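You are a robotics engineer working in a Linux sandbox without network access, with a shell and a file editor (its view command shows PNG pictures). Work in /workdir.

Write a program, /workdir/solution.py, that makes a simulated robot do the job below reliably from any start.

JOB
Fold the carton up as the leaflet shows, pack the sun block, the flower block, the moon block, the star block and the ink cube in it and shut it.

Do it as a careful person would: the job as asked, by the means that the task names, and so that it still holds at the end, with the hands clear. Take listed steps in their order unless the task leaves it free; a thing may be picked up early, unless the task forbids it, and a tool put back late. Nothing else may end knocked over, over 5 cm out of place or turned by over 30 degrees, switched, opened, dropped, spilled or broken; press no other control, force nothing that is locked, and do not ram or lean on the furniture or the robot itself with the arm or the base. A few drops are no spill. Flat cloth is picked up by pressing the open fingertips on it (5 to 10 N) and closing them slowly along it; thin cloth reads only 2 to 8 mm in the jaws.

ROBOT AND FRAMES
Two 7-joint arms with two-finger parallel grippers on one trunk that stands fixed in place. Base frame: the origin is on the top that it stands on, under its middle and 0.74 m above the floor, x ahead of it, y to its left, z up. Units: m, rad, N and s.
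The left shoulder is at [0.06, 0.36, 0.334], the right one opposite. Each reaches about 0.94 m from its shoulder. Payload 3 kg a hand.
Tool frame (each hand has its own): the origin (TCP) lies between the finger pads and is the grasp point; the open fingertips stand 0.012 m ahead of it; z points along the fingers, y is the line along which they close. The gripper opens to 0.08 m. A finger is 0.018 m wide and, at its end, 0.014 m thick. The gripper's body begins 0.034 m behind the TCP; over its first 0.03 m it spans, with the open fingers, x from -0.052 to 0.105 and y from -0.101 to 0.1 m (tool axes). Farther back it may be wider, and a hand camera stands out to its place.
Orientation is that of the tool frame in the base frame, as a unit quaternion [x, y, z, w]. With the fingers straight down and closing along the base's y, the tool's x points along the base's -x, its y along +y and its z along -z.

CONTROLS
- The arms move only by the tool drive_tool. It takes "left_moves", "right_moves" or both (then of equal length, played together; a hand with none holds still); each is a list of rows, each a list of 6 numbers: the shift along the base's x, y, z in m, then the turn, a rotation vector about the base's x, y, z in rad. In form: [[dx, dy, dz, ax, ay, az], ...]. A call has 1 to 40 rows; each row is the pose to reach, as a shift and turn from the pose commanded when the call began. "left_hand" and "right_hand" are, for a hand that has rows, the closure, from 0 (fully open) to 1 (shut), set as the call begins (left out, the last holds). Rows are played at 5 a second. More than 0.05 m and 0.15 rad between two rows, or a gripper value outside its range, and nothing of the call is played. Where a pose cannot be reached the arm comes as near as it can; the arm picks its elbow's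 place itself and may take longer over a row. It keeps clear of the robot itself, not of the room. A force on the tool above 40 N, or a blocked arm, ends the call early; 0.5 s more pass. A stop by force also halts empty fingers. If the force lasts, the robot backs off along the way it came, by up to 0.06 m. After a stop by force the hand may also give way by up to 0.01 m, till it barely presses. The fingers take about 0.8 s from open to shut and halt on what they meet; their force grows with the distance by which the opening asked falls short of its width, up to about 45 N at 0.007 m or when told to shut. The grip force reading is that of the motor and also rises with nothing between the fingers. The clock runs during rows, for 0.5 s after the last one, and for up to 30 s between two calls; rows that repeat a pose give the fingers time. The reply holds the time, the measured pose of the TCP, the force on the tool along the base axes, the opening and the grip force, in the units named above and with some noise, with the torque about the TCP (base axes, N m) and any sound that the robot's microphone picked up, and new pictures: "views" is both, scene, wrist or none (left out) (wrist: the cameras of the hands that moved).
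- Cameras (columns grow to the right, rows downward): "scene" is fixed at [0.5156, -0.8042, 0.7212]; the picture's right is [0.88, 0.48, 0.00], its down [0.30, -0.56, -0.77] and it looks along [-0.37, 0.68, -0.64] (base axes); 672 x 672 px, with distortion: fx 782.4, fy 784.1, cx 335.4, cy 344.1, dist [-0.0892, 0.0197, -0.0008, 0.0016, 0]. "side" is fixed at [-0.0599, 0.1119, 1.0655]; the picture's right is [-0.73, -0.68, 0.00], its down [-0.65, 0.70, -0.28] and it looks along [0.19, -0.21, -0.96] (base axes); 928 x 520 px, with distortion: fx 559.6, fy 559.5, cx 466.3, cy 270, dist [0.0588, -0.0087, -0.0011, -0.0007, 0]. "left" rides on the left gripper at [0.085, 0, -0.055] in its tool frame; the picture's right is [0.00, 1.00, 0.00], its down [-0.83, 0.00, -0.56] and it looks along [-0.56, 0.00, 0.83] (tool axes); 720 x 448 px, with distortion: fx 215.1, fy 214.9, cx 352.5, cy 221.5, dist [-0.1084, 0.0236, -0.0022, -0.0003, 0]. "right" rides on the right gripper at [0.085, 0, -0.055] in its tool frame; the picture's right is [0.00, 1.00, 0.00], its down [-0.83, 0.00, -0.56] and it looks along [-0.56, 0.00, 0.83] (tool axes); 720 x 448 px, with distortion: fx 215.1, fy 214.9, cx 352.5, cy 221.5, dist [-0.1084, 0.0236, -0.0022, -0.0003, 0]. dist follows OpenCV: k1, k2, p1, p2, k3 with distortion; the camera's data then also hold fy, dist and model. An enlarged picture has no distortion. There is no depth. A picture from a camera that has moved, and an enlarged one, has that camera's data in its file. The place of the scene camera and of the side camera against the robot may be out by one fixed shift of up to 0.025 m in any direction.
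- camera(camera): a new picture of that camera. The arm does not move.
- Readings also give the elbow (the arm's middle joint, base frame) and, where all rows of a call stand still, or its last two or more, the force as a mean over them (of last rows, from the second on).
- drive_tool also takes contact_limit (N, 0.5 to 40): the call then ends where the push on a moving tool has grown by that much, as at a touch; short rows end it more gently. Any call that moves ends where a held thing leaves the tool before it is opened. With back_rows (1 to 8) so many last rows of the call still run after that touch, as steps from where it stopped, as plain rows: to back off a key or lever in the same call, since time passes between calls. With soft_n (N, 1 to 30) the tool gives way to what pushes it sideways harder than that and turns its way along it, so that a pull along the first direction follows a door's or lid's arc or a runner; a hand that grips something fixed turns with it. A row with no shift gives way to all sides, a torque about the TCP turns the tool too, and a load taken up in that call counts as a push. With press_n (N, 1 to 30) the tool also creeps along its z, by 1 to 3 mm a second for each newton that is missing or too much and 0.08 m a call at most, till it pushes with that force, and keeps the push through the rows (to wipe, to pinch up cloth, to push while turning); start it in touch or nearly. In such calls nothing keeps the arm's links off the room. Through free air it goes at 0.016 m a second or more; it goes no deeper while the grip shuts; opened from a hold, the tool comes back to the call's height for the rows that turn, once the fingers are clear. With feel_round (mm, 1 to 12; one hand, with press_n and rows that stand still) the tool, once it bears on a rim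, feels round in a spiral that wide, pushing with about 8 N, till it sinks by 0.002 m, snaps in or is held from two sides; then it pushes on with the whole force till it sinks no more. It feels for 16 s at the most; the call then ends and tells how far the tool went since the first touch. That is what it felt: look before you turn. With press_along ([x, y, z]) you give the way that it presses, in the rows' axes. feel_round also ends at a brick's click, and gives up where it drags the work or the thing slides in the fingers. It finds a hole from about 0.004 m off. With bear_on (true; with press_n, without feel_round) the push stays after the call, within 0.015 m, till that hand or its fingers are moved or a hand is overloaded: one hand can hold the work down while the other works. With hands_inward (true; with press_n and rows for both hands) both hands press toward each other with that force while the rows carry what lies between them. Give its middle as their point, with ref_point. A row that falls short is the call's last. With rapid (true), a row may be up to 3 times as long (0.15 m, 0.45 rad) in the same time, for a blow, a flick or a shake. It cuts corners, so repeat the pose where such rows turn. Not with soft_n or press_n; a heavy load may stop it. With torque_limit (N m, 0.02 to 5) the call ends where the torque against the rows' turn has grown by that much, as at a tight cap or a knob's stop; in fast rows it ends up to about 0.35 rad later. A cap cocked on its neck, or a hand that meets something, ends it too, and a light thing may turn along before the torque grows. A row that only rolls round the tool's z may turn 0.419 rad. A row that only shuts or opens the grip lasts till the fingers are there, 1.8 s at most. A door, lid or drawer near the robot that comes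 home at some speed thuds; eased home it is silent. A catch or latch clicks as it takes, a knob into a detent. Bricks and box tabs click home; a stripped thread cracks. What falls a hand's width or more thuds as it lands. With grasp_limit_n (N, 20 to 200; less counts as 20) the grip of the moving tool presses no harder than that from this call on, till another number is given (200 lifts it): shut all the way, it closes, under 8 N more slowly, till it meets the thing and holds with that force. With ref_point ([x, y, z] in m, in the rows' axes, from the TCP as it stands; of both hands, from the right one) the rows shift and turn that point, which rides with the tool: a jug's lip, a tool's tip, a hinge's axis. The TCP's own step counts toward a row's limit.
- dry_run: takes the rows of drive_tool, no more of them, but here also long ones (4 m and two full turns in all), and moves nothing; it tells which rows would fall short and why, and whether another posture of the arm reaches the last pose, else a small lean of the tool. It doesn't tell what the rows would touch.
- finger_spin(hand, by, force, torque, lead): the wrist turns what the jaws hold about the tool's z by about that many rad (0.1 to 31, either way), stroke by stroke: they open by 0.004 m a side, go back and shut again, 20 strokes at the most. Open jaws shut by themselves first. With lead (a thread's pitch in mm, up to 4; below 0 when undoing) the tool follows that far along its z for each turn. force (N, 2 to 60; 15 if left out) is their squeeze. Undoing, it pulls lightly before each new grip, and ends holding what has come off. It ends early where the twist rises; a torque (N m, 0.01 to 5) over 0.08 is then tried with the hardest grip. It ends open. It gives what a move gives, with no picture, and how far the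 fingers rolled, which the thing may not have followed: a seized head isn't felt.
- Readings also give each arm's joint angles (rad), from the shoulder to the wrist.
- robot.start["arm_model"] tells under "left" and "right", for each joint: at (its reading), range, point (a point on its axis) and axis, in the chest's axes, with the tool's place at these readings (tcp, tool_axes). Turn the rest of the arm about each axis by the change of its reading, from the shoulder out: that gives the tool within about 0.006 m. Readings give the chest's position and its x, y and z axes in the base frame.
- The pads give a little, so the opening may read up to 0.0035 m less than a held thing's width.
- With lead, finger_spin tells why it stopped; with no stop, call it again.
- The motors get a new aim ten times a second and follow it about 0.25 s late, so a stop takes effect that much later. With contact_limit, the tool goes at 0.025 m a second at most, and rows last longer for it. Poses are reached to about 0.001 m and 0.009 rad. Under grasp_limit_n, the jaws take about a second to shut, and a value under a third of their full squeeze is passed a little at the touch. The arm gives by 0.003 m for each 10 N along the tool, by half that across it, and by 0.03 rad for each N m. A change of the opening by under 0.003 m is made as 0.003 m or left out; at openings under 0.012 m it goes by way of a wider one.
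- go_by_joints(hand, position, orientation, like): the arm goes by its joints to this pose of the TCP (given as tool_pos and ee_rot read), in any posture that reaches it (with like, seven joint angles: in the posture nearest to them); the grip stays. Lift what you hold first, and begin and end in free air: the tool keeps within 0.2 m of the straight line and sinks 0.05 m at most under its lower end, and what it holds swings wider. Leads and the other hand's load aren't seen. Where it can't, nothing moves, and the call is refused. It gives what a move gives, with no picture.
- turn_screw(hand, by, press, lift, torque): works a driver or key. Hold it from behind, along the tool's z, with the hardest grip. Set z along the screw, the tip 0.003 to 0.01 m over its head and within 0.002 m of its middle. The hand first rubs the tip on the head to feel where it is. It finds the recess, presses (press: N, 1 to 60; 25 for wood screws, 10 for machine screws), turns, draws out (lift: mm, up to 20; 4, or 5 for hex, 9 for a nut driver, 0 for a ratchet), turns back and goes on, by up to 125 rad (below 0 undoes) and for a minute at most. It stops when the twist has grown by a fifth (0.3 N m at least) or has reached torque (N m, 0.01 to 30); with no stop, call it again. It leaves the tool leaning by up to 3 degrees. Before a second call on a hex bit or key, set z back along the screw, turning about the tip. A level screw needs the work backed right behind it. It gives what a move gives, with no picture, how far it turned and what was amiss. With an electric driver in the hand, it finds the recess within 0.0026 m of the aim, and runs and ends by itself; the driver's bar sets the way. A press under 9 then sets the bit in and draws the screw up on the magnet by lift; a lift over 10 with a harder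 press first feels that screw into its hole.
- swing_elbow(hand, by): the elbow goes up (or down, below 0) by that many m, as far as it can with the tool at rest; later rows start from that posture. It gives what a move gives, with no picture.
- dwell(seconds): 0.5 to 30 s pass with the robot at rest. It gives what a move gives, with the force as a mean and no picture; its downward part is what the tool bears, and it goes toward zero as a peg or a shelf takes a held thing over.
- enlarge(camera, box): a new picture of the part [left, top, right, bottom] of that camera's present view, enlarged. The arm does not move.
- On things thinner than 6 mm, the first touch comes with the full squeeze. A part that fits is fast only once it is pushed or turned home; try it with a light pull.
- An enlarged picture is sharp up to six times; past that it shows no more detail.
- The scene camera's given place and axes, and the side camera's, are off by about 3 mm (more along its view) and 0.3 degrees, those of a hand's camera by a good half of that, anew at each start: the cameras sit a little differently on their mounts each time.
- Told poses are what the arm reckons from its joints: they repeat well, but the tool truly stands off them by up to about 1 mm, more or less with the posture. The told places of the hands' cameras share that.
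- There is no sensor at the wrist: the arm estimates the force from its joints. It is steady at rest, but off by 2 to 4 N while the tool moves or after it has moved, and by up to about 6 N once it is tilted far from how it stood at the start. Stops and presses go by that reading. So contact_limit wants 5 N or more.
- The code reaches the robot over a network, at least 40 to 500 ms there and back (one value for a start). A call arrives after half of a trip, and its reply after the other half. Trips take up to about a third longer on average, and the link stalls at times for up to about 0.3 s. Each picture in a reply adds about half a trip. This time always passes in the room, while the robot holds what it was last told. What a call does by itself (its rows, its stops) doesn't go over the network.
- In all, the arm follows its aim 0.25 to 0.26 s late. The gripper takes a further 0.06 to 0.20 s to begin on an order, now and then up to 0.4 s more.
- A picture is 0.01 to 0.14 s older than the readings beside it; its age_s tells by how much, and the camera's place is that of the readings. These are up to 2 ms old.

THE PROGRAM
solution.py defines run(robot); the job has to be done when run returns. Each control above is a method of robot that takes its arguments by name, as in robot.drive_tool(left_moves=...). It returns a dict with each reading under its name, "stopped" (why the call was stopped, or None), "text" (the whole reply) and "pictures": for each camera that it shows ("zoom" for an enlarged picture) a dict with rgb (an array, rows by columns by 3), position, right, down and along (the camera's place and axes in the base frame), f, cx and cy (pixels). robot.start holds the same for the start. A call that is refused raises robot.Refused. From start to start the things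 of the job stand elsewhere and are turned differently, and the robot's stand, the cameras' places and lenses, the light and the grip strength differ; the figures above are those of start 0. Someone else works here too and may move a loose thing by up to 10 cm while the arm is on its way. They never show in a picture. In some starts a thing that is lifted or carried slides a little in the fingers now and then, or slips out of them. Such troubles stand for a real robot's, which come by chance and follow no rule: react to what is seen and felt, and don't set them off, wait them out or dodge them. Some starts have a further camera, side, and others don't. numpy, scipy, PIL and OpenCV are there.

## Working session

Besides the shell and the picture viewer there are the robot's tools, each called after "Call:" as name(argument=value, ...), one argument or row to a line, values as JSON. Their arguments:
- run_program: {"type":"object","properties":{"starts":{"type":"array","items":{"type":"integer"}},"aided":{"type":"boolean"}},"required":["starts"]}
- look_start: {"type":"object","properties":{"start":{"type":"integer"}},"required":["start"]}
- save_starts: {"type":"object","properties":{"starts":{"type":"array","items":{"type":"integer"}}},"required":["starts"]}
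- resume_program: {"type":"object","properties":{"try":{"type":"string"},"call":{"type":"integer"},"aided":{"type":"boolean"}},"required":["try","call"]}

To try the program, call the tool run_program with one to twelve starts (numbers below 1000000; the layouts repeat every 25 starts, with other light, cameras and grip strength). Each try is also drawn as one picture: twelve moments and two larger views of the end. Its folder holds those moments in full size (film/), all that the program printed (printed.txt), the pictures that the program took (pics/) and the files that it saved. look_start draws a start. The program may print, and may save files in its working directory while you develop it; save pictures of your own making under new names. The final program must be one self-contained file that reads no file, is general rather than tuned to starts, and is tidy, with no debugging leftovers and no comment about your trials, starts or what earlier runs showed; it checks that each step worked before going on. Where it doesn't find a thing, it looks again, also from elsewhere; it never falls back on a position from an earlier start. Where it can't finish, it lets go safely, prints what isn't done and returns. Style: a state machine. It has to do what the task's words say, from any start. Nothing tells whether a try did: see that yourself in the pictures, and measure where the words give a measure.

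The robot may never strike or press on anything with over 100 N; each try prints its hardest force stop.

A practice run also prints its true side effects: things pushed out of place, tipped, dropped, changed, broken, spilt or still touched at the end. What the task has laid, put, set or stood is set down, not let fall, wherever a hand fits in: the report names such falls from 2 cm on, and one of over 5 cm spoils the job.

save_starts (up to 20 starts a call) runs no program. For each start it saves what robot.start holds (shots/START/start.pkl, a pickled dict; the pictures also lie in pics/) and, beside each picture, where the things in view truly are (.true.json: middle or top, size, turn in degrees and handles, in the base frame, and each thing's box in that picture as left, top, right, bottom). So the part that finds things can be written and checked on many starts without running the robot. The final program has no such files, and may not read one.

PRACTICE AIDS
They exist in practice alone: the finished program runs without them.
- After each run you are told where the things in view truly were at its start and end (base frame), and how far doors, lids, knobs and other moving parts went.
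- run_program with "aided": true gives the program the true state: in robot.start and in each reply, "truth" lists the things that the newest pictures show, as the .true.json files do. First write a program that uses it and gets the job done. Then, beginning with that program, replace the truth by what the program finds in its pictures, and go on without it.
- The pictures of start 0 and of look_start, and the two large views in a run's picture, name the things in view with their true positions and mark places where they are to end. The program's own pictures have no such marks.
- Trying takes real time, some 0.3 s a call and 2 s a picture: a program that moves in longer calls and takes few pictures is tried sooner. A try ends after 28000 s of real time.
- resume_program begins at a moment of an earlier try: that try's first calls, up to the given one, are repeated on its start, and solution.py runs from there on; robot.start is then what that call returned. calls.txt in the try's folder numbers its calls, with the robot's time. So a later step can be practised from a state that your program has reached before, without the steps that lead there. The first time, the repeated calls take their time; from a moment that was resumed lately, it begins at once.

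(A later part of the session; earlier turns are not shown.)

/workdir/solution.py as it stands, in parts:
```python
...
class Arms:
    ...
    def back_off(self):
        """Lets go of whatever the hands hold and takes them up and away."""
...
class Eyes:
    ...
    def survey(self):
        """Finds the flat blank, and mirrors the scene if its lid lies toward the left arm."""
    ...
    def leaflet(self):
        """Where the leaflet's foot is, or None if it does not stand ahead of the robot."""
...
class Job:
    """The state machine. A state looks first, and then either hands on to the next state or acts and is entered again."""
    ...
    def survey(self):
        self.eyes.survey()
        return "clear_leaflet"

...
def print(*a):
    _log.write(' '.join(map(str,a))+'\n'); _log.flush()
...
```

```bash
cd /workdir; cat src/c_model.py; cat mk sm fk lg
```

```text
# ---------------------------------------------------------------- the things

CARD = 3.0
SIDE_HINGE, FRONT_HINGE, BACK_HINGE, WING_HINGE = 81.8, 72.4, 71.5, 78.0
WALL, FRONT_LENGTH, LID, WING = 48.5, 103.6, 133.5, 40.0
NEAR, FAR = 1, -1
FRONT, BACK = -1, 1
SIDE_NAME = {NEAR: "near side", FAR: "far side"}
TRAY = (310.0, 75.0, 10.0)
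LEAFLET_WIDTH, LEAFLET_SLOPE, LEAFLET_LEAN = 420.0, 306.0, 30.0
SHUT_FINGERS = np.array([[x * width, y * depth, TIP - height] for x in (1, -1) for y in (1, -1) for height, width, depth in
                         ((0.5, 9.3, 13), (16, 9.5, 14), (21, 10, 18), (26, 10.3, 22), (31, 10.7, 25.5))])

SIDES = ("near side", "far side")
WINGS = ("near wing", "far wing")
EARS = {FRONT: {FAR: "far front ear", NEAR: "near front ear"}, BACK: {FAR: "far back ear", NEAR: "near back ear"}}
RIM = {"front wall": 89, "wall top": 86, "inner wall": 94, "near side": 89, "far side": 89,
       "near front ear": 90, "far front ear": 90}    # the folds that are fast once the tabs have clicked

Panel = namedtuple("Panel", "parent outward outline")   # the outline begins on the panel's hinge


def panels():
    """The panels of the flat blank, each after the one that it hangs on."""
    def across(parent, start, end, first, last=None):
        last = last or first
        return Panel(parent, (0, np.sign(end - start)), [(-first, start), (first, start), (last, end), (-last, end)])

    lid = BACK_HINGE + 48.9
    found = {"base": across(None, -FRONT_HINGE, BACK_HINGE, SIDE_HINGE),
             "front wall": across("base", -FRONT_HINGE, -120.9, 83),
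             "wall top": across("front wall", -120.9, -127.7, 78.5),
             "inner wall": across("wall top", -127.7, -FRONT_HINGE - FRONT_LENGTH, 77),
             "back wall": across("base", BACK_HINGE, lid, 81.7),
             "lid": across("back wall", lid, lid + LID, WING_HINGE),
             "flap": across("lid", lid + LID, 294, 72, 62)}
    for side, word in ((NEAR, "near"), (FAR, "far")):
        found[f"{word} side"] = Panel("base", (side, 0), [
            (side * u, v) for u, v in ((SIDE_HINGE, -68.5), (SIDE_HINGE, 68.5), (SIDE_HINGE + WALL, 68.5), (SIDE_HINGE + WALL, -68.5))])
        for end, name, tip in ((-1, "front", 128), (1, "back", 125)):
            found[f"{word} {name} ear"] = Panel(f"{word} side", (0, end), [
                (side * u, end * v) for u, v in ((84.7, 68.5), (128.7, 68.5), (128.7, tip - 20), (118.7, tip), (84.7, tip))])
        found[f"{word} wing"] = Panel("lid", (side, 0), [
            (side * (WING_HINGE + height), lid + v) for v, height in
            ((7, 0), (8, 6), (13, 15), (23, 24), (38, 33), (52, WING), (110, WING), (126, 0))])
    return found


class Carton:
    """The carton's place, the angle of each of its folds, and the edges that a camera sees of it."""

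    PANELS = panels()
    HINGES = list(PANELS)[1:]
    ORIGIN = np.array([-140, -190])     # of the map of the flat blank

    def __init__(self):
        self.place = None
        self.angle = dict.fromkeys(self.HINGES, 0.0)
        self.latched = False
        self.map = np.full((2 * 500, 2 * 280), -1, np.int16)
        rims = []
        for index, panel in enumerate(self.PANELS.values()):
            corners = np.array(panel.outline, np.float32)
            cv2.fillPoly(self.map, [np.round(2 * (corners - self.ORIGIN)).astype(np.int32)], index)
            corners = np.c_[corners, np.zeros(len(corners))][::int(np.sign(cv2.contourArea(corners, True)))]
            rims.append(marks_along([*corners, corners[0]], index, 4))
        self.points, self.along, owner = map(np.concatenate, zip(*rims))
        self.owner = owner[:, 0]
        self.outward = np.cross(self.along, UP)
        self.beyond = self._panel_at(self.points + self.outward)
        self.opposite = self._panel_at(self.points + 4 * self.outward)
        self.gap = (self.beyond < 0) & (self.opposite >= 0)

    def _panel_at(self, points):
        column, row = np.moveaxis(np.clip(2 * (points[..., :2] - self.ORIGIN) + 0.5, 0, [559, 999]).astype(int), -1, 0)
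        return self.map[row, column]

    def _frames(self, angle):
        """The axes and origins that take each panel from the flat blank to where it is folded."""
        frames = {None: (np.eye(3), UP * CARD / 2)}
        for name, panel in self.PANELS.items():
            axes, origin = frames[panel.parent]
            fold = turn((panel.outward[1], -panel.outward[0], 0), angle.get(name, 0.0))
            pivot = np.array([*panel.outline[0], 0])
            frames[name] = axes @ fold, origin + axes @ (pivot - fold @ pivot)
        return map(np.array, zip(*list(frames.values())[1:]))

    def marks(self, eye, angle, only=None):
        """The edges (of some panels only) seen from a point in the carton's axes, if the folds stand at these angles."""
        axes, origins = self._frames(angle)
        points, along, outward = (np.einsum("nij,nj->ni", axes[self.owner], part) for part in (self.points, self.along, self.outward))
        points += origins[self.owner]
        faces = axes[self.owner, :, 2]
        sight = (eye - points) / np.linalg.norm(eye - points, axis=1, keepdims=True)
        facing = (faces * sight).sum(1)
        inner, free = np.sign(facing), self.beyond < 0
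        bend = np.arccos(np.clip((faces * axes[self.beyond, :, 2]).sum(1), -1, 1)) * ~free
        crease = ~free & (bend < 0.7) & (facing > 0)
        gap = self.gap & ((faces * axes[self.opposite, :, 2]).sum(1) > 0.95)
        cut = np.clip(1.6 * (outward * sight).sum(1) - 0.3, 0, 1) * (free & ~gap)
        fluted = np.abs(self.along[:, 1]) > 0.3

        level = np.clip(3 * faces[:, 2] - 1.5, 0, 1)
        flutes = cut * fluted
        step = level * ((free & ~gap) - flutes - 0.3 * crease)
        edge = np.minimum(3 * np.abs(facing), 1) * np.where(free, (1 - level + gap) * (0.8 - 0.8 * flutes), 0.3 * np.minimum(bend, 1))
        weights = np.c_[step, np.maximum(edge, 0.7 * (cut - flutes)), 1.5 * flutes]
        outset = -2.2 * crease - inner * CARD / 2 * np.tan(np.minimum(bend, 1.8) / 2)
        points += outset[:, None] * outward + (CARD / 2 * inner * (flutes < 0.4))[:, None] * faces

        # A mark is hidden where the line of sight to it passes through another panel.
        near = (points + sight - origins[:, None]) @ axes
        far = (eye - origins[:, None]) @ axes
        share = near[..., 2:] / (near[..., 2:] - far[..., 2:])
        others = np.where(np.arange(len(axes))[:, None] == self.owner, -2, np.arange(len(axes))[:, None])
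        hidden = (self._panel_at(near + share * (far - near)) == others) & (share[..., 0] > 0) & (share[..., 0] < 1)
        shown = ~hidden.any(0) & (np.abs(weights).sum(1) > 0.05)
        shown &= np.array([only is None or name in only for name in self.PANELS])[self.owner]
        return Marks(points[shown], along[shown], weights[shown])

    def find(self, plan, hinges=(), reach=110, swing=20):
        """Fits the place and the named folds to a plan, and returns the quality of the fit.

        The fine place rests on the firm panels alone, since the others spring back by unknown angles.
        """
        def marks(only=None, **changed):
            return self.marks(self.place.local(plan.eye), self.angle | changed, only)

        def score(name, angle):
            return plan.score(marks(**{name: angle}), self.place) - 0.02 * abs(angle - expected[name])

        expected, firm = dict(self.angle), ["base"]
        for name in self.HINGES:
            if name in RIM and self.latched or self.PANELS[name].parent in firm and abs(expected[name]) < 5 and name not in hinges:
                firm.append(name)
        self.place = plan.search(marks(), self.place, reach, swing)
        self.place = plan.search(marks(firm), self.place, 6, 2, 2.0)
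        if "inner wall" in hinges:
            self.angle = max((self.angle | {"front wall": wall, "wall top": bend, "inner wall": bend}
                              for wall in range(0, 100, 5) for bend in range(0, 91, 15)),
                             key=lambda angle: plan.score(marks(**angle), self.place))
        for name in sorted(hinges, key=self.HINGES.index):
            step = 1.0 if name in ("back wall", "lid") else 2.5
            best = max(np.arange(0, 125, step), key=lambda angle: score(name, angle))
            self.angle[name] = climbed(lambda values: score(name, values[0]), [best], np.array([[step / 2]]), 1)[0]
        return plan.quality(marks(), self.place)

    def latch(self):
        self.latched = True
        self.angle.update(RIM)

    def flap_crease(self):
        back, lid = self.angle["back wall"], self.angle["back wall"] + self.angle["lid"]
        return np.array([0, BACK_HINGE + WALL * cos(back) + LID * cos(lid), 1.5 + WALL * sin(back) + LID * sin(lid)])


def block_of(place, u, v, z):
    """The corners of a cuboid of a thing, given by the ranges of its three axes."""
    return place.point([[a, b, c] for a in u for b in v for c in z])


def outline(length, width, height, weights, spacing=5.0):
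    return marks_along([(u * length / 2, v * width / 2, height) for u, v in ((1, 1), (-1, 1), (-1, -1), (1, -1), (1, 1))], weights, spacing)


TRAY_MARKS = outline(*TRAY, (1, 0, 0))
LEAFLET_MARKS = marks_along([(up * sin(LEAFLET_LEAN), side * LEAFLET_WIDTH / 2, up * cos(LEAFLET_LEAN))
                             for up, side in ((200, 1), (0, 1), (0, -1), (200, -1))], (1, 0.3, 0))


BLOCKS = ("sun block", "flower block", "moon block", "star block", "ink cube")
BLOCK, BLOCK_TOP = 30.0, 23.5


def icon(name, yaw):
    """The picture on top of a block, 1 where it is printed, with a pixel to the mm."""
    size = 41 if name == "ink cube" else 29
    y, x = (np.mgrid[:3 * size, :3 * size] + 0.5) / 3 - size / 2
    radius, angle = np.hypot(x, y), np.degrees(np.arctan2(y, x)) - yaw

    def folded(count):
        part = wrapped(angle, 360 / count)
        return radius * cos(part), np.abs(radius * sin(part))

    along, across = folded({"sun block": 10, "moon block": 1, "ink cube": 4}.get(name, 5))
    printed = {"sun block": (radius < 5.5) | (np.abs(along - 9.4) < 2.2) & (across < 0.9),
               "flower block": (np.hypot(along - 6.7, across) < 4.3) & (radius > 3.3) | (radius < 2.2),
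               "moon block": (radius < 11) & (np.hypot(along - 5.2, across) > 9.3),
               "star block": across < (11.7 - along) * 0.35,
               "ink cube": along < 15.5}[name]
    return blurred(cv2.resize(printed.astype(np.float32), (size, size), interpolation=cv2.INTER_AREA), 0.7)


def find_blocks(plan):
    """The blocks that stand upright in a plan, by name."""
    matches = []
    red = cv2.morphologyEx(plan.colour[..., 0] - plan.colour[..., 1] - plan.yellow, cv2.MORPH_CLOSE, disc(11))
    for name, period in zip(BLOCKS, (36, 72, 360, 72, 90)):
        image = red if name == "ink cube" else -plan.light - plan.yellow
        window = disc(len(icon(name, 0))).astype(np.float32)
        window /= window.sum()
        spread = np.sqrt(np.maximum(cv2.filter2D(image ** 2, -1, window) - cv2.filter2D(image, -1, window) ** 2, 0.18 ** 2))
        match = np.zeros_like(image)
        for yaw in np.arange(0, period, 9):
            pattern = icon(name, yaw) - (icon(name, yaw) * window).sum()
            match = np.maximum(match, cv2.filter2D(image, -1, pattern * window) / np.sqrt((pattern ** 2 * window).sum()) / spread)
        _, best, _, spot = cv2.minMaxLoc(match * plan.seen)
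        matches.append((best, name, Place(*(spot + plan.corner), 0)))
    found = {}
    for best, name, spot in sorted(matches, reverse=True):
        if best > 0.8 and not any(spot.near(other, 20, 181) for other in found.values()):
            rim = outline(BLOCK, BLOCK, plan.height, (0.7 if name == "ink cube" else -0.3, 1, 0), 3)
            found[name] = plan.search(rim, spot, 1, 45, 1.0)
    return found


def room_to_grip(place, others):
    """The least gap between other blocks and a block with open fingers at its two sides."""
    gaps = [100.0]
    for other in others:
        u, v, _ = np.abs(place.local([other.x, other.y, 0]))
        half = BLOCK / 2 * (abs(sin(other.yaw - place.yaw)) + abs(cos(other.yaw - place.yaw)))
        gaps.append(max(u - BLOCK / 2, v - 38) - half)
    return min(gaps)


def pick_lean(block, box):
    """The wrist leans toward its camera, unless that would bring the camera down on the box."""
    return 12 if box.local([block.x, block.y, 0])[1] < -215 else 0


def turned_for_grip(block, others):
    """The block's place with the one of its four yaws that suits the right hand best.

    Far from the robot the fingers rather close across the tray, which keeps the hand's body off what stands behind it.
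    """
    best = 270 if block.x < 210 else 180
    turns = [block._replace(yaw=azimuth + wrapped(block.yaw - azimuth, 90)) for azimuth in (180, 270)]
    return max(turns, key=lambda place: min(room_to_grip(place, others), 2) - abs(place.yaw - best) / 45)


#!/bin/bash
# mk [run call] : practice build
cd /workdir
if [ -n "$1" ]; then R="('$(ls -d /workdir/runs/$1*)/tape.pkl',$2)"; else R=None; fi
(cat src/a_base.py src/b_view.py src/c_model.py src/c2_eyes.py src/d_steps.py src/e_job.py; echo "_RESUME=$R"; cat src/z_dev.py) > solution.py
python3 -m py_compile solution.py && echo ok $R
#!/bin/bash
# sm RUN : troubles and the last state of each try
for f in /workdir/runs/$1*; do echo "== $(basename $f) $(date -r $f/solution.py +%H:%M)-$(date -r $f/log.txt +%H:%M) $(grep -c '^#' $f/log.txt) calls; $(grep '^STATE' $f/log.txt | cut -d' ' -f2 | uniq -c | awk '{printf "%s%s ",substr($2,index($2,"_")+1,5),$1}')"
awk '/^#/{n=$1} /TROUBLE|too often|Error|heard: [^c]/{print n,$0}' $f/log.txt | cut -c1-130 | head -${2:-5}; done
#!/bin/bash
cd /workdir; ./mk >/dev/null && python3 dev/fake2.py "$@"
#!/bin/bash
# lg RUN [all] : states, truths and troubles of a run
f=$(ls -d /workdir/runs/$1*|tail -1); echo $f
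if grep -q '=== live' $f/log.txt; then sed -n '/=== live/,$p' $f/log.txt; else cat $f/log.txt; fi | if [ -n "$2" ]; then sed -n "/^#$2 /,/^#$3 /p"; else awk '/^#/{n=$1; if($0~/STOP|REFUSED|reach|heard/)print; next} /^STATE/{if($2!=s)print n,$0; s=$2; next} {print n,$0}'; fi | grep -v "^#[0-9]*  *[~^]*$\|^#[0-9]*     " | cut -c1-220
```

```bash
cd /workdir; ls shots/101 shots/101/pics shots/124/pics; ls runs | tail -30; ls runs/076_start101 runs/076_start101/pics | head -50; cat dev/fake2.py
```

```text
shots/101:
pics
start.pkl

shots/101/pics:
000_left.json
000_left.png
000_left.true.json
000_right.json
000_right.png
000_right.true.json
000_scene.json
000_scene.png
000_scene.true.json
000_side.json
000_side.png
000_side.true.json

shots/124/pics:
000_left.json
000_left.png
000_left.true.json
000_right.json
000_right.png
000_right.true.json
000_scene.json
000_scene.png
000_scene.true.json
000_side.json
000_side.png
000_side.true.json
079_start155
080_start103
080_start108
081_start108
082_start108
083_start200
083_start202
083_start204
083_start205
083_start206
083_start209
083_start210
083_start211
083_start212
083_start213
083_start218
083_start223
084_start213
085_start204
085_start218
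085_start228
085_start232
085_start239
085_start240
085_start241
085_start242
085_start244
085_start245
085_start246
085_start247
runs/076_start101:
calls.txt
film
film.png
log.txt
pics
printed.txt
solution.py
tape.pkl

runs/076_start101/pics:
000_left.json
000_left.png
000_right.json
000_right.png
000_scene.json
000_scene.png
000_side.json
000_side.png
005_left.json
005_left.png
010_right.json
010_right.png
014_zoom.json
014_zoom.png
026_zoom.json
026_zoom.png
030_zoom.json
030_zoom.png
040_zoom.json
040_zoom.png
050_zoom.json
050_zoom.png
060_zoom.json
060_zoom.png
070_zoom.json
070_zoom.png
080_zoom.json
080_zoom.png
090_zoom.json
090_zoom.png
130_zoom.json
130_zoom.png
"kinematic stand-in for the robot and the world: checks the clearances of solution.py offline"
import sys,os,json,glob,pickle; sys.path.insert(0,'/workdir'); sys.path.insert(0,'/workdir/dev')
from fake import *
import fake
LIM=float(os.environ.get('LIM',20))/1000
class F2(Fake):
    state=''; board=None; basket=None
    def margins(s,moved):
        c=Fake.margins(s,moved)
        for h in moved:
            del c[h[0]+' leaf']; A=arm(h,s.q[h],s.w[h]); m=A[A[:,4]>=2]
            if s.board and not (s.gripping and h=='left'):
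                Q=s.board.local(m[:,:3]*1000)/1000; c[h[0]+' leaf']=(leaf(Q,m[:,3],0,-0.21,0.21)+0.01,'')
            c[h[0]+' flip']=(0.02+(1.3-abs(s.q[h][4]))*0.03,'')
            c[h[0]+' window']=((np.where((m[:,1]-m[:,3]<-0.3)|(m[:,2]-m[:,3]<0.16),0.64,0.77)-m[:,0]-m[:,3]).min(),'')
            if s.basket:
                d=np.maximum(np.abs(m[:,:3]-[0.478,s.basket,0])-[0.11,0.145,0.085],0); c[h[0]+' basket']=((np.linalg.norm(d,axis=1)-m[:,3]).min(),'')
        return c
    def report(s,cs,moved,what):
        bad=[]
        for k in cs[0]:
            i=int(np.argmin([c[k][0] for c in cs])); d,x=cs[i][k]
            if d<LIM: bad.append(f'{k} {d*1000:.0f}{x}@{i}/{len(cs)}')
        if bad or '-v' in sys.argv: print(s.n,s.state,what,' '.join(f'{h[0]}={np.round(s.tcp(h)[0]*1000).astype(int).tolist()} q={toj("right",s.q[h]).round(1).tolist()}' for h in moved).replace(', ',','),'|','; '.join(bad))
    def solve(s,h,p,R):
        s.line.append((s.n,s.state,h,p,R,s.w[h],False)); return Fake.solve(s,h,p,R)
    def go_by_joints(s,hand,position,orientation,like=None):
        o=Fake.go_by_joints(s,hand,position,orientation,like); s.line.append((s.n,s.state,hand,*s.tcp(hand),s.w[hand],s.q[hand].copy())); return o
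    def reply(s,text=''):
        o=Fake.reply(s,text)
        for h in s.q: o[h+'_opening']=max(o[h+'_opening'],0.028 if s.state=='pack' else 0.003)
        o['heard']=''
        return o
def main(start):
    src=open('/workdir/solution.py').read(); os.makedirs('/tmp/fk',exist_ok=True); os.chdir('/tmp/fk'); g={}; exec(compile(src,'solution.py','exec'),g)
    P=g['Place']; T={}
    for f in glob.glob(f'/workdir/shots/{start}/pics/*.true.json'):
        for t in json.load(open(f))['things']: T[t['name']]=t
    o=pickle.load(open(f'/workdir/shots/{start}/start.pkl','rb')); R=F2(o,0); R.gripping=False; R.line=[]
    g['_T'].update(T)
    class E: pass
    e=E(); e.arms=E(); e.arms.mirrored=mir=abs(T['carton']['yaw'])<90
    W=dict(carton=g['_truth_place'](mir),leaflet=g['_truth'](e,'box folding leaflet'),packed=[]); ink=g['_truth'](e,'ink cube'); W['tray']=ink._replace(yaw=g['wrapped'](ink.yaw,90))
    R.board=W['leaflet']; R.basket=T['blue basket']['centre'][1] if 'blue basket' in T and not mir else None
    def blocks():
        B={n:P(*W['tray'].point((u,0,0))[:2],W['tray'].yaw) for n,u in zip(g['BLOCKS'],np.array((-122,-61,61,122,0))*(-1 if mir else 1))}
        B.update(zip(g['BLOCKS'],W['packed'])); return B
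    g['Arms'].picture=lambda *a,**k:None
    class Plan:
        def __init__(s,*a,**k): pass
        def search(s,marks,*a):
            if marks is g['TRAY_MARKS']: return W['tray']
            if marks is g['LEAFLET_MARKS']: return W['leaflet'] or P(0,0,0)
            c=W['carton']; return P(c.x,-c.y,180-c.yaw) if mir else c
        def quality(s,marks,place): return float(place.x!=0)
    def find(self,*a): self.place=W['carton']; return 1
    g['Plan']=Plan; g['find_blocks']=lambda plan:blocks(); g['Carton'].find=find; g['Arms'].calibrate=lambda *a:0
    H=g['Hands']
    def wrap(name,after):
        f=getattr(H,name)
        def w(self,*a,**k):
            old=R.state; R.state=name; R.gripping=name=='slide_leaflet'; r=f(self,*a,**k); W['carton']=self.carton.place; after(self,self.carton.angle,*a); R.state=old; R.gripping=False; return r
        setattr(H,name,w)
    def setall(A,names,v):
        for n in names: A[n]=v
    def leaflet(s,A,n,goal): W['leaflet']=R.board=goal
    wrap('slide_leaflet',leaflet); wrap('slide_tray',lambda s,A,n,goal,b:W.update(tray=goal)); wrap('drag_blank',lambda s,A,goal:W.update(carton=goal))
    for n in dir(H):
        if n.startswith(('fold_','carry','raise_','roll_')): wrap(n,lambda *a:0)
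    wrap('press_front',lambda s,A:setattr(s.arms,'clicks',2))
    wrap('pack',lambda s,A,b,spot:W['packed'].append(P(*W['carton'].point((*spot,0))[:2],W['carton'].yaw))); wrap('shut',lambda s,A:setall(A,['back wall','lid'],90))
    wrap('push_box',lambda *a:0)
    g['print']=lambda *a:print(R.n,*a) if 'TROUBLE' in str(a[0]) or 'often' in str(a[0]) else 0
    g['_inner'](R); pickle.dump(R.line,open('/tmp/fk/line.pkl','wb')); print('end',start,R.n,'calls',round(R.t),'s')
for a in sys.argv[1:]:
    if a[0]!='-': main(int(a))
```

```bash
cd /workdir; ./lg 076_start101 | head -60; ./lg 076_start124 | head -60; ./lg 077_start101 | head -40
```

```text
/workdir/runs/076_start101
#0 STATE survey
#4   truth [144. 151. 356.] 
#5   truth [ 144. -151.  184.] 
#5 STATE clear_leaflet
#8 STATE clear_tray
#20 STATE place_blank
#23   truth [ 144. -151.  184.] 
#27 drive r=181,92,16 F=2,-1,2 op=80 STOP stopped in row 5 (right hand): the force on the tool changed by as much as was asked; the commanded pose now lies on the
#31   truth [ 156. -148.  183.] 
#35 drive r=207,84,15 F=-2,-0,0 op=80 STOP stopped in row 9 (right hand): the force on the tool changed by as much as was asked; the commanded pose now lies on the
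#39   truth [ 179. -140.  181.] 
#43 drive r=210,84,15 F=1,-1,3 op=80 STOP stopped in row 3 (right hand): the force on the tool changed by as much as was asked; the commanded pose now lies on the
#47   truth [ 183. -139.  181.] 
#51 drive r=250,70,15 F=1,-2,1 op=80 STOP stopped in row 13 (right hand): the force on the tool changed by as much as was asked; the commanded pose now lies on th
#55   truth [ 218. -127.  179.] 
#59 drive r=268,67,15 F=3,0,1 op=80 STOP stopped in row 7 (right hand): the force on the tool changed by as much as was asked; the commanded pose now lies on the
#63   truth [ 239. -122.  179.] 
#71   truth [ 256. -121.  181.] 
#71 STATE fold_sides
#103   truth [ 217. -121.  181.] fs=12
#103 Traceback (most recent call last):
#103   File "solution.py", line 1025, in run
#103   File "solution.py", line 951, in run
#103   File "solution.py", line 862, in fold_sides
#103 <run_path>.Trouble: sides
/workdir/runs/076_start124
#0 STATE survey
#4   truth [169. 130.  15.] 
#5   truth [ 169. -130.  165.] 
#5 STATE clear_leaflet
#8 STATE clear_tray
#20 STATE place_blank
#23   truth [ 169. -130.  165.] 
#31   truth [ 246. -117.  175.] 
#41   truth [ 254. -120.  182.] 
#41 STATE fold_sides
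#73   truth [ 212. -123.  181.] fs=13 ns=2
#73 Traceback (most recent call last):
#73   File "solution.py", line 1025, in run
#73   File "solution.py", line 951, in run
#73   File "solution.py", line 862, in fold_sides
#73 <run_path>.Trouble: sides
/workdir/runs/077_start101
 === live from here
#23   truth [ 144. -151.  184.] 
#30   peek [ 199. -142.  182.] 2 
#30 TRIAL left (-30, -55) d6 lean25 step4 (60, 10) 0 {} F=13 q=[0.4 0.5]True F=[-6.2 -1.1 12.8] moved [57.   8.1] -2.0
#35   peek [ 157. -151.  184.] 2 
#40   peek [ 211. -141.  182.] 2 
#40 TRIAL left (-30, -55) d6 lean25 step4 (60, 10) 0 {} F=14 q=[0.4 0.5]True F=[-7.9 -0.4 13.4] moved [56.   9.1] -2.0
#45   peek [ 156. -153.  185.] 2 
#50   peek [ 210. -144.  183.] 2 
#50 TRIAL left (-30, -55) d6 lean25 step4 (60, 10) 0 {} F=16 q=[0.4 0.5]True F=[-6.3 -1.8 12.7] moved [56.   8.1] -2.0
#55   peek [ 158. -154.  186.] 2 
#60   peek [ 211. -144.  184.] 2 
#60 TRIAL left (-30, -55) d6 lean12 step4 (60, 10) 0 {} F=14 q=[0.2 0.3]True F=[-5.7  0.9 12.1] moved [55.   9.1] -2.0
#65   peek [ 160. -153.  186.] 2 
#68 drive r=226,89,17 F=0,0,1 op=80 STOP stopped in row 15 (right hand): the force on the tool passed its limit at 40 N (the readings are from after the stop); t
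#70   peek [ 203. -147.  185.] 2 
#70 TRIAL left (-30, -55) d6 lean12 step4 (60, 10) 0 {} F=14 q=[0.2 0.3] STOPPED moved [44.   5.6] -1.0
#75   peek [ 160. -153.  187.] 2 
#80   peek [ 214. -145.  185.] 2 
#80 TRIAL left (-30, -55) d6 lean12 step4 (60, 10) 0 {} F=15 q=[0.2 0.3]True F=[-5.   0.  12.9] moved [56.   7.2] -2.0
#85   peek [ 158. -154.  188.] 2 
#90   peek [ 203. -147.  185.] 2 
#90 TRIAL left (-30, -55) d2 lean0 step4 (60, 10) 0 {'press_n': 8} F=5 q=[-0.   0.2]True F=[-2.9  0.5  9.5] moved [48.   5.8] -3.0
#95   peek [ 156. -153.  187.] 2 
#100   peek [ 201. -147.  184.] 2 
#100 TRIAL left (-30, -55) d2 lean0 step4 (60, 10) 0 {'press_n': 8} F=11 q=[-0.   0.2]True F=[-3.8  0.6  5.3] moved [48.   4.7] -3.0
#105   peek [ 156. -154.  186.] 2 
#110   peek [ 200. -146.  183.] 2 
#110 TRIAL left (-30, -55) d2 lean0 step4 (60, 10) 0 {'press_n': 8} F=9 q=[-0.   0.2]True F=[-2.9 -0.7  5.5] moved [47.   6.7] -3.0
#115   peek [ 154. -153.  185.] 2 
#120   peek [ 208. -146.  183.] 2 
#120 TRIAL left (-30, -55) d3 lean0 step2 (60, 10) 0 {} F=11 q=[-0.   0.2]True F=[-4.9  0.7 11.4] moved [56.   6.1] -2.0
#125   peek [ 155. -154.  185.] 2 
#130   peek [ 210. -146.  183.] 2 
#130 TRIAL left (-30, -55) d3 lean0 step2 (60, 10) 0 {} F=11 q=[-0.   0.2]True F=[-4.4 -1.2 11.8] moved [57.   7.1] -2.0
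#133 drive r=206,94,16 F=3,-1,3 op=80 STOP stopped in row 11 (right hand): the force on the tool passed its limit at 40 N (the readings are from after the stop); t
#135   peek [ 181. -151.  184.] 2 
#140   peek [ 226. -144.  182.] 2 
#140 TRIAL left (-30, -55) d3 lean0 step2 (60, 10) 0 {} F=5 q=[-0.   0.2]True F=[-4.2  3.5  7.8] moved [47.   6.1] -2.0
```

View /workdir/runs/076_start124/film.png

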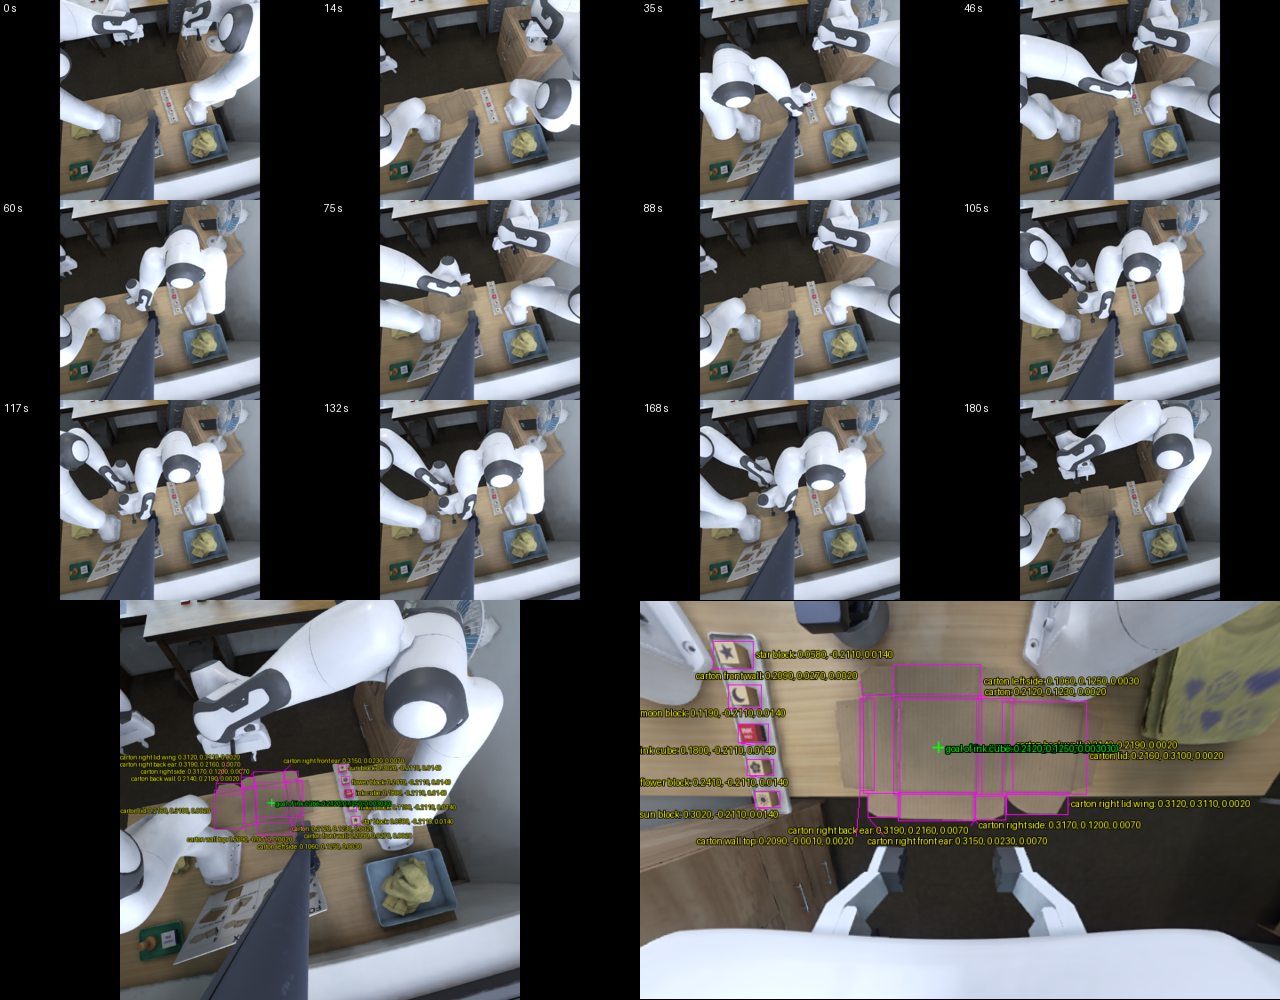

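```bash
cd /workdir; ./lg 076_start124 41 73; cat runs/076_start124/printed.txt | head -30
```

```text
/workdir/runs/076_start124
#41 enlar
  truth [ 254. -120.  182.] 
STATE fold_sides
#42 go_by r=130,144,140 F=2,1,4 op=80
#43 drive r=131,144,138 F=2,1,4 op=48
#44 go_by l=399,135,140 F=-1,1,1 op=80
#45 drive l=399,135,138 F=-1,0,1 op=48
#46 drive l=400,135,19 F=-1,0,2 op=48 r=109,145,19 F=1,-0,3 op=48
#47 drive l=401,135,11 F=-0,-0,0 op=48 r=109,146,12 F=-1,-1,7 op=48
#48 drive l=393,136,18 F=4,-0,-0 op=48 r=116,145,19 F=-4,0,0 op=48
#49 drive l=390,140,18 F=5,-1,0 op=48 r=113,140,18 F=-4,0,2 op=48
#50 drive l=390,140,26 F=5,-0,0 op=48 r=113,140,27 F=-3,-0,-1 op=48
#51 drive l=391,140,27 F=12,1,1 op=48 r=114,140,27 F=-12,-2,0 op=48
#52 drive l=390,140,27 F=17,1,1 op=48 r=114,140,26 F=-17,-2,1 op=48
#53 drive l=388,140,28 F=18,2,3 op=48 r=115,140,26 F=-18,-2,1 op=48
#54 dwell
#55 drive l=395,140,12 F=-1,-1,0 op=48 r=109,140,13 F=1,-1,2 op=48
#56 drive l=379,140,40 F=8,1,6 op=48 r=125,140,39 F=-11,1,4 op=48
#57 dwell
#58 drive l=390,140,16 F=-1,1,0 op=48 r=115,141,18 F=-1,0,2 op=48
#59 drive l=343,140,49 F=1,1,1 op=48
#60 drive l=317,140,35 F=0,-0,1 op=48
#61 dwell
#62 drive l=357,141,50 F=-1,0,1 op=48
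#63 drive l=350,140,15 F=1,1,3 op=48
#64 drive r=161,141,51 F=-1,-0,2 op=48
#65 drive r=187,140,36 F=-1,-1,2 op=48
#66 dwell
#67 drive r=147,140,52 F=2,0,2 op=48
#68 drive l=363,140,89 F=-0,-1,1 op=48 r=143,140,92 F=2,0,2 op=48
#69 drive l=363,139,140 F=-0,0,1 op=48
#70 go_by l=350,480,330 F=-1,1,2 op=48
#71 drive r=142,140,140 F=-1,1,2 op=48
#72 go_by r=278,150,260 F=-0,-0,1 op=48
#73 enlar
```

```bash
cd /workdir; cat tape.py tm.py mx; ls dev; ./lg 085_start228 1 14 | head -30; cat > dev/xs.py <<'E'
def experiment(job):
    pass
E
```

```text
import pickle,sys,glob,os
def load(run):
    d=sorted(glob.glob('/workdir//workdir/runs/*'),key=os.path.getmtime)[-1] if run=='last' else glob.glob(f'/workdir/runs/{run}*')[0]
    out=[]
    with open(d+'/tape.pkl','rb') as f:
        while True:
            try: out.append(pickle.load(f))
            except EOFError: return out
if __name__=='__main__':
    T=load(sys.argv[1])
    for n in sys.argv[2:]: print(n,T[int(n)][0]); print(T[int(n)][2].get('text',T[int(n)][2])[:1500])
"tm.py RUN COLS W call,call,... [camera]: montage of a tape's pictures -> v/m.png"
import sys,cv2,numpy as np
from tape import load
def montage(ims,cols,W,path='/workdir/v/m.png'):
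    H=max(int(W*i.shape[0]/i.shape[1]) for _,i in ims); out=np.zeros((H*((len(ims)+cols-1)//cols),W*cols,3),'u1')
    for k,(t,im) in enumerate(ims):
        im=cv2.resize(im,(W,int(W*im.shape[0]/im.shape[1])),interpolation=cv2.INTER_AREA); cv2.putText(im,str(t),(4,16),0,0.5,(255,255,0),1)
        out[k//cols*H:k//cols*H+im.shape[0],k%cols*W:k%cols*W+W]=im
    cv2.imwrite(path,out[...,::-1])
if __name__=='__main__':
    T=load(sys.argv[1]); ims=[]
    for n in sys.argv[4].split(','):
        P=T[int(n)][2]['pictures']; c=P[sys.argv[5]] if len(sys.argv)>5 else list(P.values())[0]; ims.append((n,cv2.imdecode(np.frombuffer(c['rgb'],'u1'),1))); print(n,ims[-1][1].shape,round(c['f']),end='; ')
    montage(ims,int(sys.argv[2]),int(sys.argv[3]))
#!/bin/bash
# mx RUN CALL FILE : practice build that replays a tape and then runs experiment(job) of FILE
cd /workdir; ./mk $1 $2 >/dev/null
cat $3 >> solution.py
cat >> solution.py <<'F'
class _Live(BaseException): pass
def _inner(robot):
    job=Job(robot); call=Arms._call
    def guard(self,control,**k):
        if robot._n>=len(robot._old)-1 and Arms._call is guard: Arms._call=call; raise _Live
        return call(self,control,**k)
    Arms._call=guard
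    try:
        state='survey'
        while state:
            try: state=getattr(job,state)()
            except Trouble: job.arms.back_off()
    except _Live: experiment(job)
F
python3 -m py_compile solution.py && echo ok
aik.py
an1.py
box.py
data.py
e1.py
e10.py
e11.py
e12.py
e13.py
e14.py
e15.py
e16.py
e17.py
e18.py
e19.py
e2.py
e20.py
e21.py
e22.py
e23.py
e24.py
e3.py
e4.py
e5.py
e6.py
e7.py
e8.py
e9.py
fake.py
fake2.py
kin.py
lib0.py
p1.py
pics.pkl
plan.py
plan2.py
replay.py
rob.py
s1.py
s2.py
s3.py
s4.py
s5.py
s6.py
sim.py
st.py
t.py
t1.py
t10.py
t11.py
t12.py
t13.py
t2.py
t3.py
t4.py
t5.py
t6.py
t7.py
t8.py
t9.py
vl.py
x1.py
/workdir/runs/085_start228
#1 drive l=471,374,400 F=-0,1,-0 op=80 r=470,-137,400 F=-0,0,0 op=80
#2 camer
#3 camer
#4 go_by r=351,-480,400 F=2,0,1 op=80
#5 go_by l=250,0,400 F=-0,0,-0 op=80
#6 enlar
#7 enlar
  see [ 147.1 -140.5  166.1] q=0.00  | err [ 1.1 -1.5  0.1] 
STATE clear_leaflet
#8 go_by r=349,-480,331 F=1,0,1 op=80
#9 go_by l=440,-130,419 F=-0,2,0 op=80
#10 camer
  leaflet [ 356.  -181.   -10.4] err [-1.8 -5.3  0.6]
#11 go_by l=499,43,347 F=-0,0,-1 op=80
#12 drive l=499,43,347 F=-0,0,-1 op=40
#13 drive l=559,23,277 F=-0,2,-2 op=40
#14 drive l=534,-18,250 F=0,1,-1 op=40
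```

```bash
cd /workdir; cat > my <<'E'
#!/bin/bash
# my FILE : practice build that runs experiment(job) of FILE from the start
cd /workdir; ./mk >/dev/null
cat $1 >> solution.py
cat >> solution.py <<'F'
def _until(job,state,stop):
    while state!=stop:
        print('STATE',state)
        try: state=getattr(job,state)()
        except Trouble as t: print('TROUBLE',t); job.arms.back_off()
def _inner(robot): experiment(Job(robot))
F
python3 -m py_compile solution.py && echo ok
E
chmod +x my; cat > dev/x1.py <<'E'
def experiment(job):
    job.survey()
    job.eyes.leaflet()
E
./my dev/x1.py
```

```text
ok
```

Call:
run_program(
  starts=[251,274,276,299],
  aided=true,
)

```text
start 251: the program ran to its end; ended at 22 s after 13 calls; force stops 0; side effects: none; picture: runs/086_start251/film.png
truly, at the start (base frame, m): carton middle [0.144, 0.151, 0.002], turned -4.0 degrees; sun block middle [0.251, -0.142, 0.014], turned 88.0 degrees; carton inside top [0.144, 0.153, 0.003], turned -4.0 degrees; flower block middle [0.19, -0.14, 0.014], turned 88.0 degrees; moon block middle [0.068, -0.134, 0.014], turned 88.0 degrees; star block middle [0.007, -0.132, 0.014], turned 88.0 degrees; ink cube middle [0.129, -0.137, 0.014], turned 88.0 degrees; desk fan vanes middle [0.65, -0.733, 0.325], turned to 0.0 degrees (shut 0.0, open 180.0); desk fan speed dial middle [0.65, -0.705, 0.107], turned to 0.0 degrees (shut 0.0, open 120.0); desk fan middle [0.65, -0.775, 0.26], turned 180.0 degrees; carton right front ear middle [0.243, 0.047, 0.002], turned to -0.0 degrees (shut 90.0, open 0.0); carton right side middle [0.25, 0.144, 0.002], turned to -0.0 degrees (shut 90.0, open 0.0); carton right back ear middle [0.256, 0.24, 0.002], turned to 0.0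 degrees (shut 90.0, open 0.0)
truly, at the end (base frame, m): carton middle [0.144, 0.151, 0.002], turned -4.0 degrees; sun block middle [0.251, -0.142, 0.014], turned 88.0 degrees; carton inside top [0.144, 0.153, 0.003], turned -4.0 degrees; flower block middle [0.19, -0.14, 0.014], turned 88.0 degrees; moon block middle [0.068, -0.134, 0.014], turned 88.0 degrees; star block middle [0.007, -0.132, 0.014], turned 88.0 degrees; ink cube middle [0.129, -0.137, 0.014], turned 88.0 degrees; carton right lid wing middle [0.252, 0.335, 0.002], turned to 0.0 degrees (shut 90.0, open 0.0); carton lid flap middle [0.163, 0.424, 0.002], turned to 0.0 degrees (shut 90.0, open 0.0); carton lid middle [0.157, 0.338, 0.002], turned to 0.0 degrees (shut 90.0, open 0.0); folded yellow t-shirt middle [0.087, 0.585, 0.031], turned 91.0 degrees; carton right back ear middle [0.256, 0.24, 0.002], turned to 0.0 degrees (shut 90.0, open 0.0); folded yellow t-shirt middle [0.077, 0.581, 0.01], turned 89.0 degrees; carton back wall middle [0.151, 0.248, 0.002], turned to -0.0 degrees (shut 90.0, open 0.0)
truly, parts that move: desk fan vanes turns from 0 (shut) to 180 (open) degrees: 0 at the start, 0 to 0 on the way, 0 at the end; desk fan speed dial turns from 0 (shut) to 120 (open) degrees: 0 at the start, 0 to 0 on the way, 0 at the end; carton right front ear turns from 90 (shut) to 0 (open) degrees: -0 at the start, -0 to -0 on the way, -0 at the end; carton right side turns from 90 (shut) to 0 (open) degrees: -0 at the start, -0 to -0 on the way, -0 at the end; carton right back ear turns from 90 (shut) to 0 (open) degrees: 0 at the start, 0 to 0 on the way, 0 at the end; carton inner wall turns from 90 (shut) to 0 (open) degrees: 0 at the start, 0 to 0 on the way, 0 at the end;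 carton wall top turns from 90 (shut) to 0 (open) degrees: -0 at the start, -0 to -0 on the way, -0 at the end; carton front wall turns from 90 (shut) to 0 (open) degrees: -0 at the start, -0 to -0 on the way, -0 at the end

start 274: the program ran to its end; ended at 25 s after 15 calls; force stops 0; side effects: none; picture: runs/086_start274/film.png
truly, at the start (base frame, m): carton middle [0.169, 0.13, 0.002], turned 15.0 degrees; sun block middle [0.24, -0.138, 0.014], turned 96.0 degrees; carton inside top [0.169, 0.132, 0.003], turned 15.0 degrees; flower block middle [0.179, -0.144, 0.014], turned 96.0 degrees; moon block middle [0.058, -0.155, 0.014], turned 96.0 degrees; star block middle [-0.003, -0.161, 0.014], turned 96.0 degrees; ink cube middle [0.119, -0.15, 0.014], turned 96.0 degrees; desk fan vanes middle [0.65, -0.733, 0.325], turned to 0.0 degrees (shut 0.0, open 180.0); desk fan speed dial middle [0.65, -0.705, 0.107], turned to 0.0 degrees (shut 0.0, open 120.0); desk fan middle [0.65, -0.775, 0.26], turned 180.0 degrees; carton right front ear middle [0.297, 0.064, 0.002], turned to -0.0 degrees (shut 90.0, open 0.0); carton right side middle [0.272, 0.158, 0.002], turned to 0.0 degrees (shut 90.0, open 0.0)
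truly, at the end (base frame, m): carton middle [0.169, 0.13, 0.002], turned 15.0 degrees; sun block middle [0.24, -0.138, 0.014], turned 96.0 degrees; carton inside top [0.169, 0.132, 0.003], turned 15.0 degrees; flower block middle [0.179, -0.144, 0.014], turned 96.0 degrees; moon block middle [0.058, -0.155, 0.014], turned 96.0 degrees; star block middle [-0.003, -0.161, 0.014], turned 96.0 degrees; ink cube middle [0.119, -0.15, 0.014], turned 96.0 degrees; carton right lid wing middle [0.211, 0.339, 0.002], turned to 0.0 degrees (shut 90.0, open 0.0); folded yellow t-shirt middle [0.087, 0.585, 0.031], turned 91.0 degrees; carton right back ear middle [0.246, 0.25, 0.002], turned to 0.0 degrees (shut 90.0, open 0.0); carton lid flap middle [0.097, 0.394, 0.002], turned to 0.0 degrees (shut 90.0, open 0.0); folded yellow t-shirt middle [0.077, 0.581, 0.01], turned 89.0 degrees; carton lid middle [0.12, 0.311, 0.002], turned to 0.0 degrees (shut 90.0, open 0.0)
truly, parts that move: desk fan vanes turns from 0 (shut) to 180 (open) degrees: 0 at the start, 0 to 0 on the way, 0 at the end; desk fan speed dial turns from 0 (shut) to 120 (open) degrees: 0 at the start, 0 to 0 on the way, 0 at the end; carton right front ear turns from 90 (shut) to 0 (open) degrees: -0 at the start, -0 to -0 on the way, -0 at the end; carton right side turns from 90 (shut) to 0 (open) degrees: 0 at the start, 0 to 0 on the way, 0 at the end; carton inner wall turns from 90 (shut) to 0 (open) degrees: 0 at the start, 0 to 0 on the way, 0 at the end; carton wall top turns from 90 (shut) to 0 (open) degrees: -0 at the start, -0 to -0 on the way, -0 at the end; carton front wall turns from 90 (shut) to 0 (open) degrees: -0 at the start, -0 to -0 on the way, -0 at the end; carton left front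 ear turns from 90 (shut) to 0 (open) degrees: -0 at the start, -0 to -0 on the way, -0 at the end

start 276: the program ran to its end; ended at 18 s after 13 calls; force stops 0; side effects: none; picture: runs/086_start276/film.png
truly, at the start (base frame, m): carton middle [0.144, 0.151, 0.002], turned -4.0 degrees; sun block middle [0.251, -0.142, 0.014], turned 88.0 degrees; carton inside top [0.144, 0.153, 0.003], turned -4.0 degrees; flower block middle [0.19, -0.14, 0.014], turned 88.0 degrees; moon block middle [0.068, -0.134, 0.014], turned 88.0 degrees; star block middle [0.007, -0.132, 0.014], turned 88.0 degrees; ink cube middle [0.129, -0.137, 0.014], turned 88.0 degrees; desk fan vanes middle [0.65, -0.733, 0.325], turned to 0.0 degrees (shut 0.0, open 180.0); carton right front ear middle [0.243, 0.047, 0.002], turned to -0.0 degrees (shut 90.0, open 0.0); carton right side middle [0.25, 0.144, 0.002], turned to -0.0 degrees (shut 90.0, open 0.0); desk fan speed dial middle [0.65, -0.705, 0.107], turned to 0.0 degrees (shut 0.0, open 120.0); desk fan middle [0.65, -0.775, 0.26], turned 180.0 degrees; carton right back ear middle [0.256, 0.24, 0.002], turned to 0.0 degrees (shut 90.0, open 0.0); carton wall top middle [0.136, 0.028, 0.002], turned to -0.0 degrees (shut 90.0, open 0.0); carton inner wall middle [0.134, 0.0, 0.002], turned to 0.0 degrees (shut 90.0, open 0.0); carton front wall middle [0.138, 0.055, 0.002], turned to -0.0 degrees (shut 90.0, open 0.0)
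truly, at the end (base frame, m): carton middle [0.144, 0.151, 0.002], turned -4.0 degrees; sun block middle [0.251, -0.142, 0.014], turned 88.0 degrees; carton inside top [0.144, 0.153, 0.003], turned -4.0 degrees; flower block middle [0.19, -0.14, 0.014], turned 88.0 degrees; moon block middle [0.068, -0.134, 0.014], turned 88.0 degrees; star block middle [0.007, -0.132, 0.014], turned 88.0 degrees; ink cube middle [0.129, -0.137, 0.014], turned 88.0 degrees; carton right lid wing middle [0.252, 0.335, 0.002], turned to 0.0 degrees (shut 90.0, open 0.0); carton lid flap middle [0.163, 0.424, 0.002], turned to 0.0 degrees (shut 90.0, open 0.0); carton lid middle [0.157, 0.338, 0.002], turned to 0.0 degrees (shut 90.0, open 0.0); folded yellow t-shirt middle [0.087, 0.585, 0.031], turned 91.0 degrees; carton right back ear middle [0.256, 0.24, 0.002], turned to 0.0 degrees (shut 90.0, open 0.0); folded yellow t-shirt middle [0.077, 0.581, 0.01], turned 89.0 degrees; carton back wall middle [0.151, 0.248, 0.002], turned to -0.0 degrees (shut 90.0, open 0.0)
truly, parts that move: desk fan vanes turns from 0 (shut) to 180 (open) degrees: 0 at the start, 0 to 0 on the way, 0 at the end; carton right front ear turns from 90 (shut) to 0 (open) degrees: -0 at the start, -0 to -0 on the way, -0 at the end; carton right side turns from 90 (shut) to 0 (open) degrees: -0 at the start, -0 to -0 on the way, -0 at the end; desk fan speed dial turns from 0 (shut) to 120 (open) degrees: 0 at the start, 0 to 0 on the way, 0 at the end; carton right back ear turns from 90 (shut) to 0 (open) degrees: 0 at the start, 0 to 0 on the way, 0 at the end; carton wall top turns from 90 (shut) to 0 (open) degrees: -0 at the start, -0 to -0 on the way, -0 at the end; carton inner wall turns from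 90 (shut) to 0 (open) degrees: 0 at the start, 0 to 0 on the way, 0 at the end; carton front wall turns from 90 (shut) to 0 (open) degrees: -0 at the start, -0 to -0 on the way, -0 at the end

start 299: the program ran to its end; ended at 24 s after 15 calls; force stops 0; side effects: none; picture: runs/086_start299/film.png
truly, at the start (base frame, m): carton middle [0.169, 0.13, 0.002], turned 15.0 degrees; sun block middle [0.24, -0.138, 0.014], turned 96.0 degrees; carton inside top [0.169, 0.132, 0.003], turned 15.0 degrees; flower block middle [0.179, -0.144, 0.014], turned 96.0 degrees; moon block middle [0.058, -0.155, 0.014], turned 96.0 degrees; star block middle [-0.003, -0.161, 0.014], turned 96.0 degrees; ink cube middle [0.119, -0.15, 0.014], turned 96.0 degrees
truly, at the end (base frame, m): carton middle [0.169, 0.13, 0.002], turned 15.0 degrees; sun block middle [0.24, -0.138, 0.014], turned 96.0 degrees; carton inside top [0.169, 0.132, 0.003], turned 15.0 degrees; flower block middle [0.179, -0.144, 0.014], turned 96.0 degrees; moon block middle [0.058, -0.155, 0.014], turned 96.0 degrees; star block middle [-0.003, -0.161, 0.014], turned 96.0 degrees; ink cube middle [0.119, -0.15, 0.014], turned 96.0 degrees; carton right lid wing middle [0.211, 0.339, 0.002], turned to 0.0 degrees (shut 90.0, open 0.0); folded yellow t-shirt middle [0.087, 0.585, 0.031], turned 91.0 degrees; carton right back ear middle [0.246, 0.25, 0.002], turned to 0.0 degrees (shut 90.0, open 0.0); carton lid flap middle [0.097, 0.394, 0.002], turned to 0.0 degrees (shut 90.0, open 0.0); folded yellow t-shirt middle [0.077, 0.581, 0.01], turned 89.0 degrees; carton lid middle [0.12, 0.311, 0.002], turned to 0.0 degrees (shut 90.0, open 0.0)
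truly, parts that move: desk fan vanes turns from 0 (shut) to 180 (open) degrees: 0 at the start, 0 to 0 on the way, 0 at the end; carton right front ear turns from 90 (shut) to 0 (open) degrees: -0 at the start, -0 to -0 on the way, -0 at the end; carton inner wall turns from 90 (shut) to 0 (open) degrees: 0 at the start, 0 to 0 on the way, 0 at the end; carton wall top turns from 90 (shut) to 0 (open) degrees: -0 at the start, -0 to -0 on the way, -0 at the end; carton front wall turns from 90 (shut) to 0 (open) degrees: -0 at the start, -0 to -0 on the way, -0 at the end; carton left front ear turns from 90 (shut) to 0 (open) degrees: -0 at the start, -0 to -0 on the way, -0 at the end; carton right side turns from 90 (shut) to 0 (open) degrees: 0 at the start, 0 to 0 on the way, 0 at the end; carton right lid wing turns from 90 (shut) to 0 (open) degrees: 0 at the start, 0 to 0 on the way, 0 at the end
```

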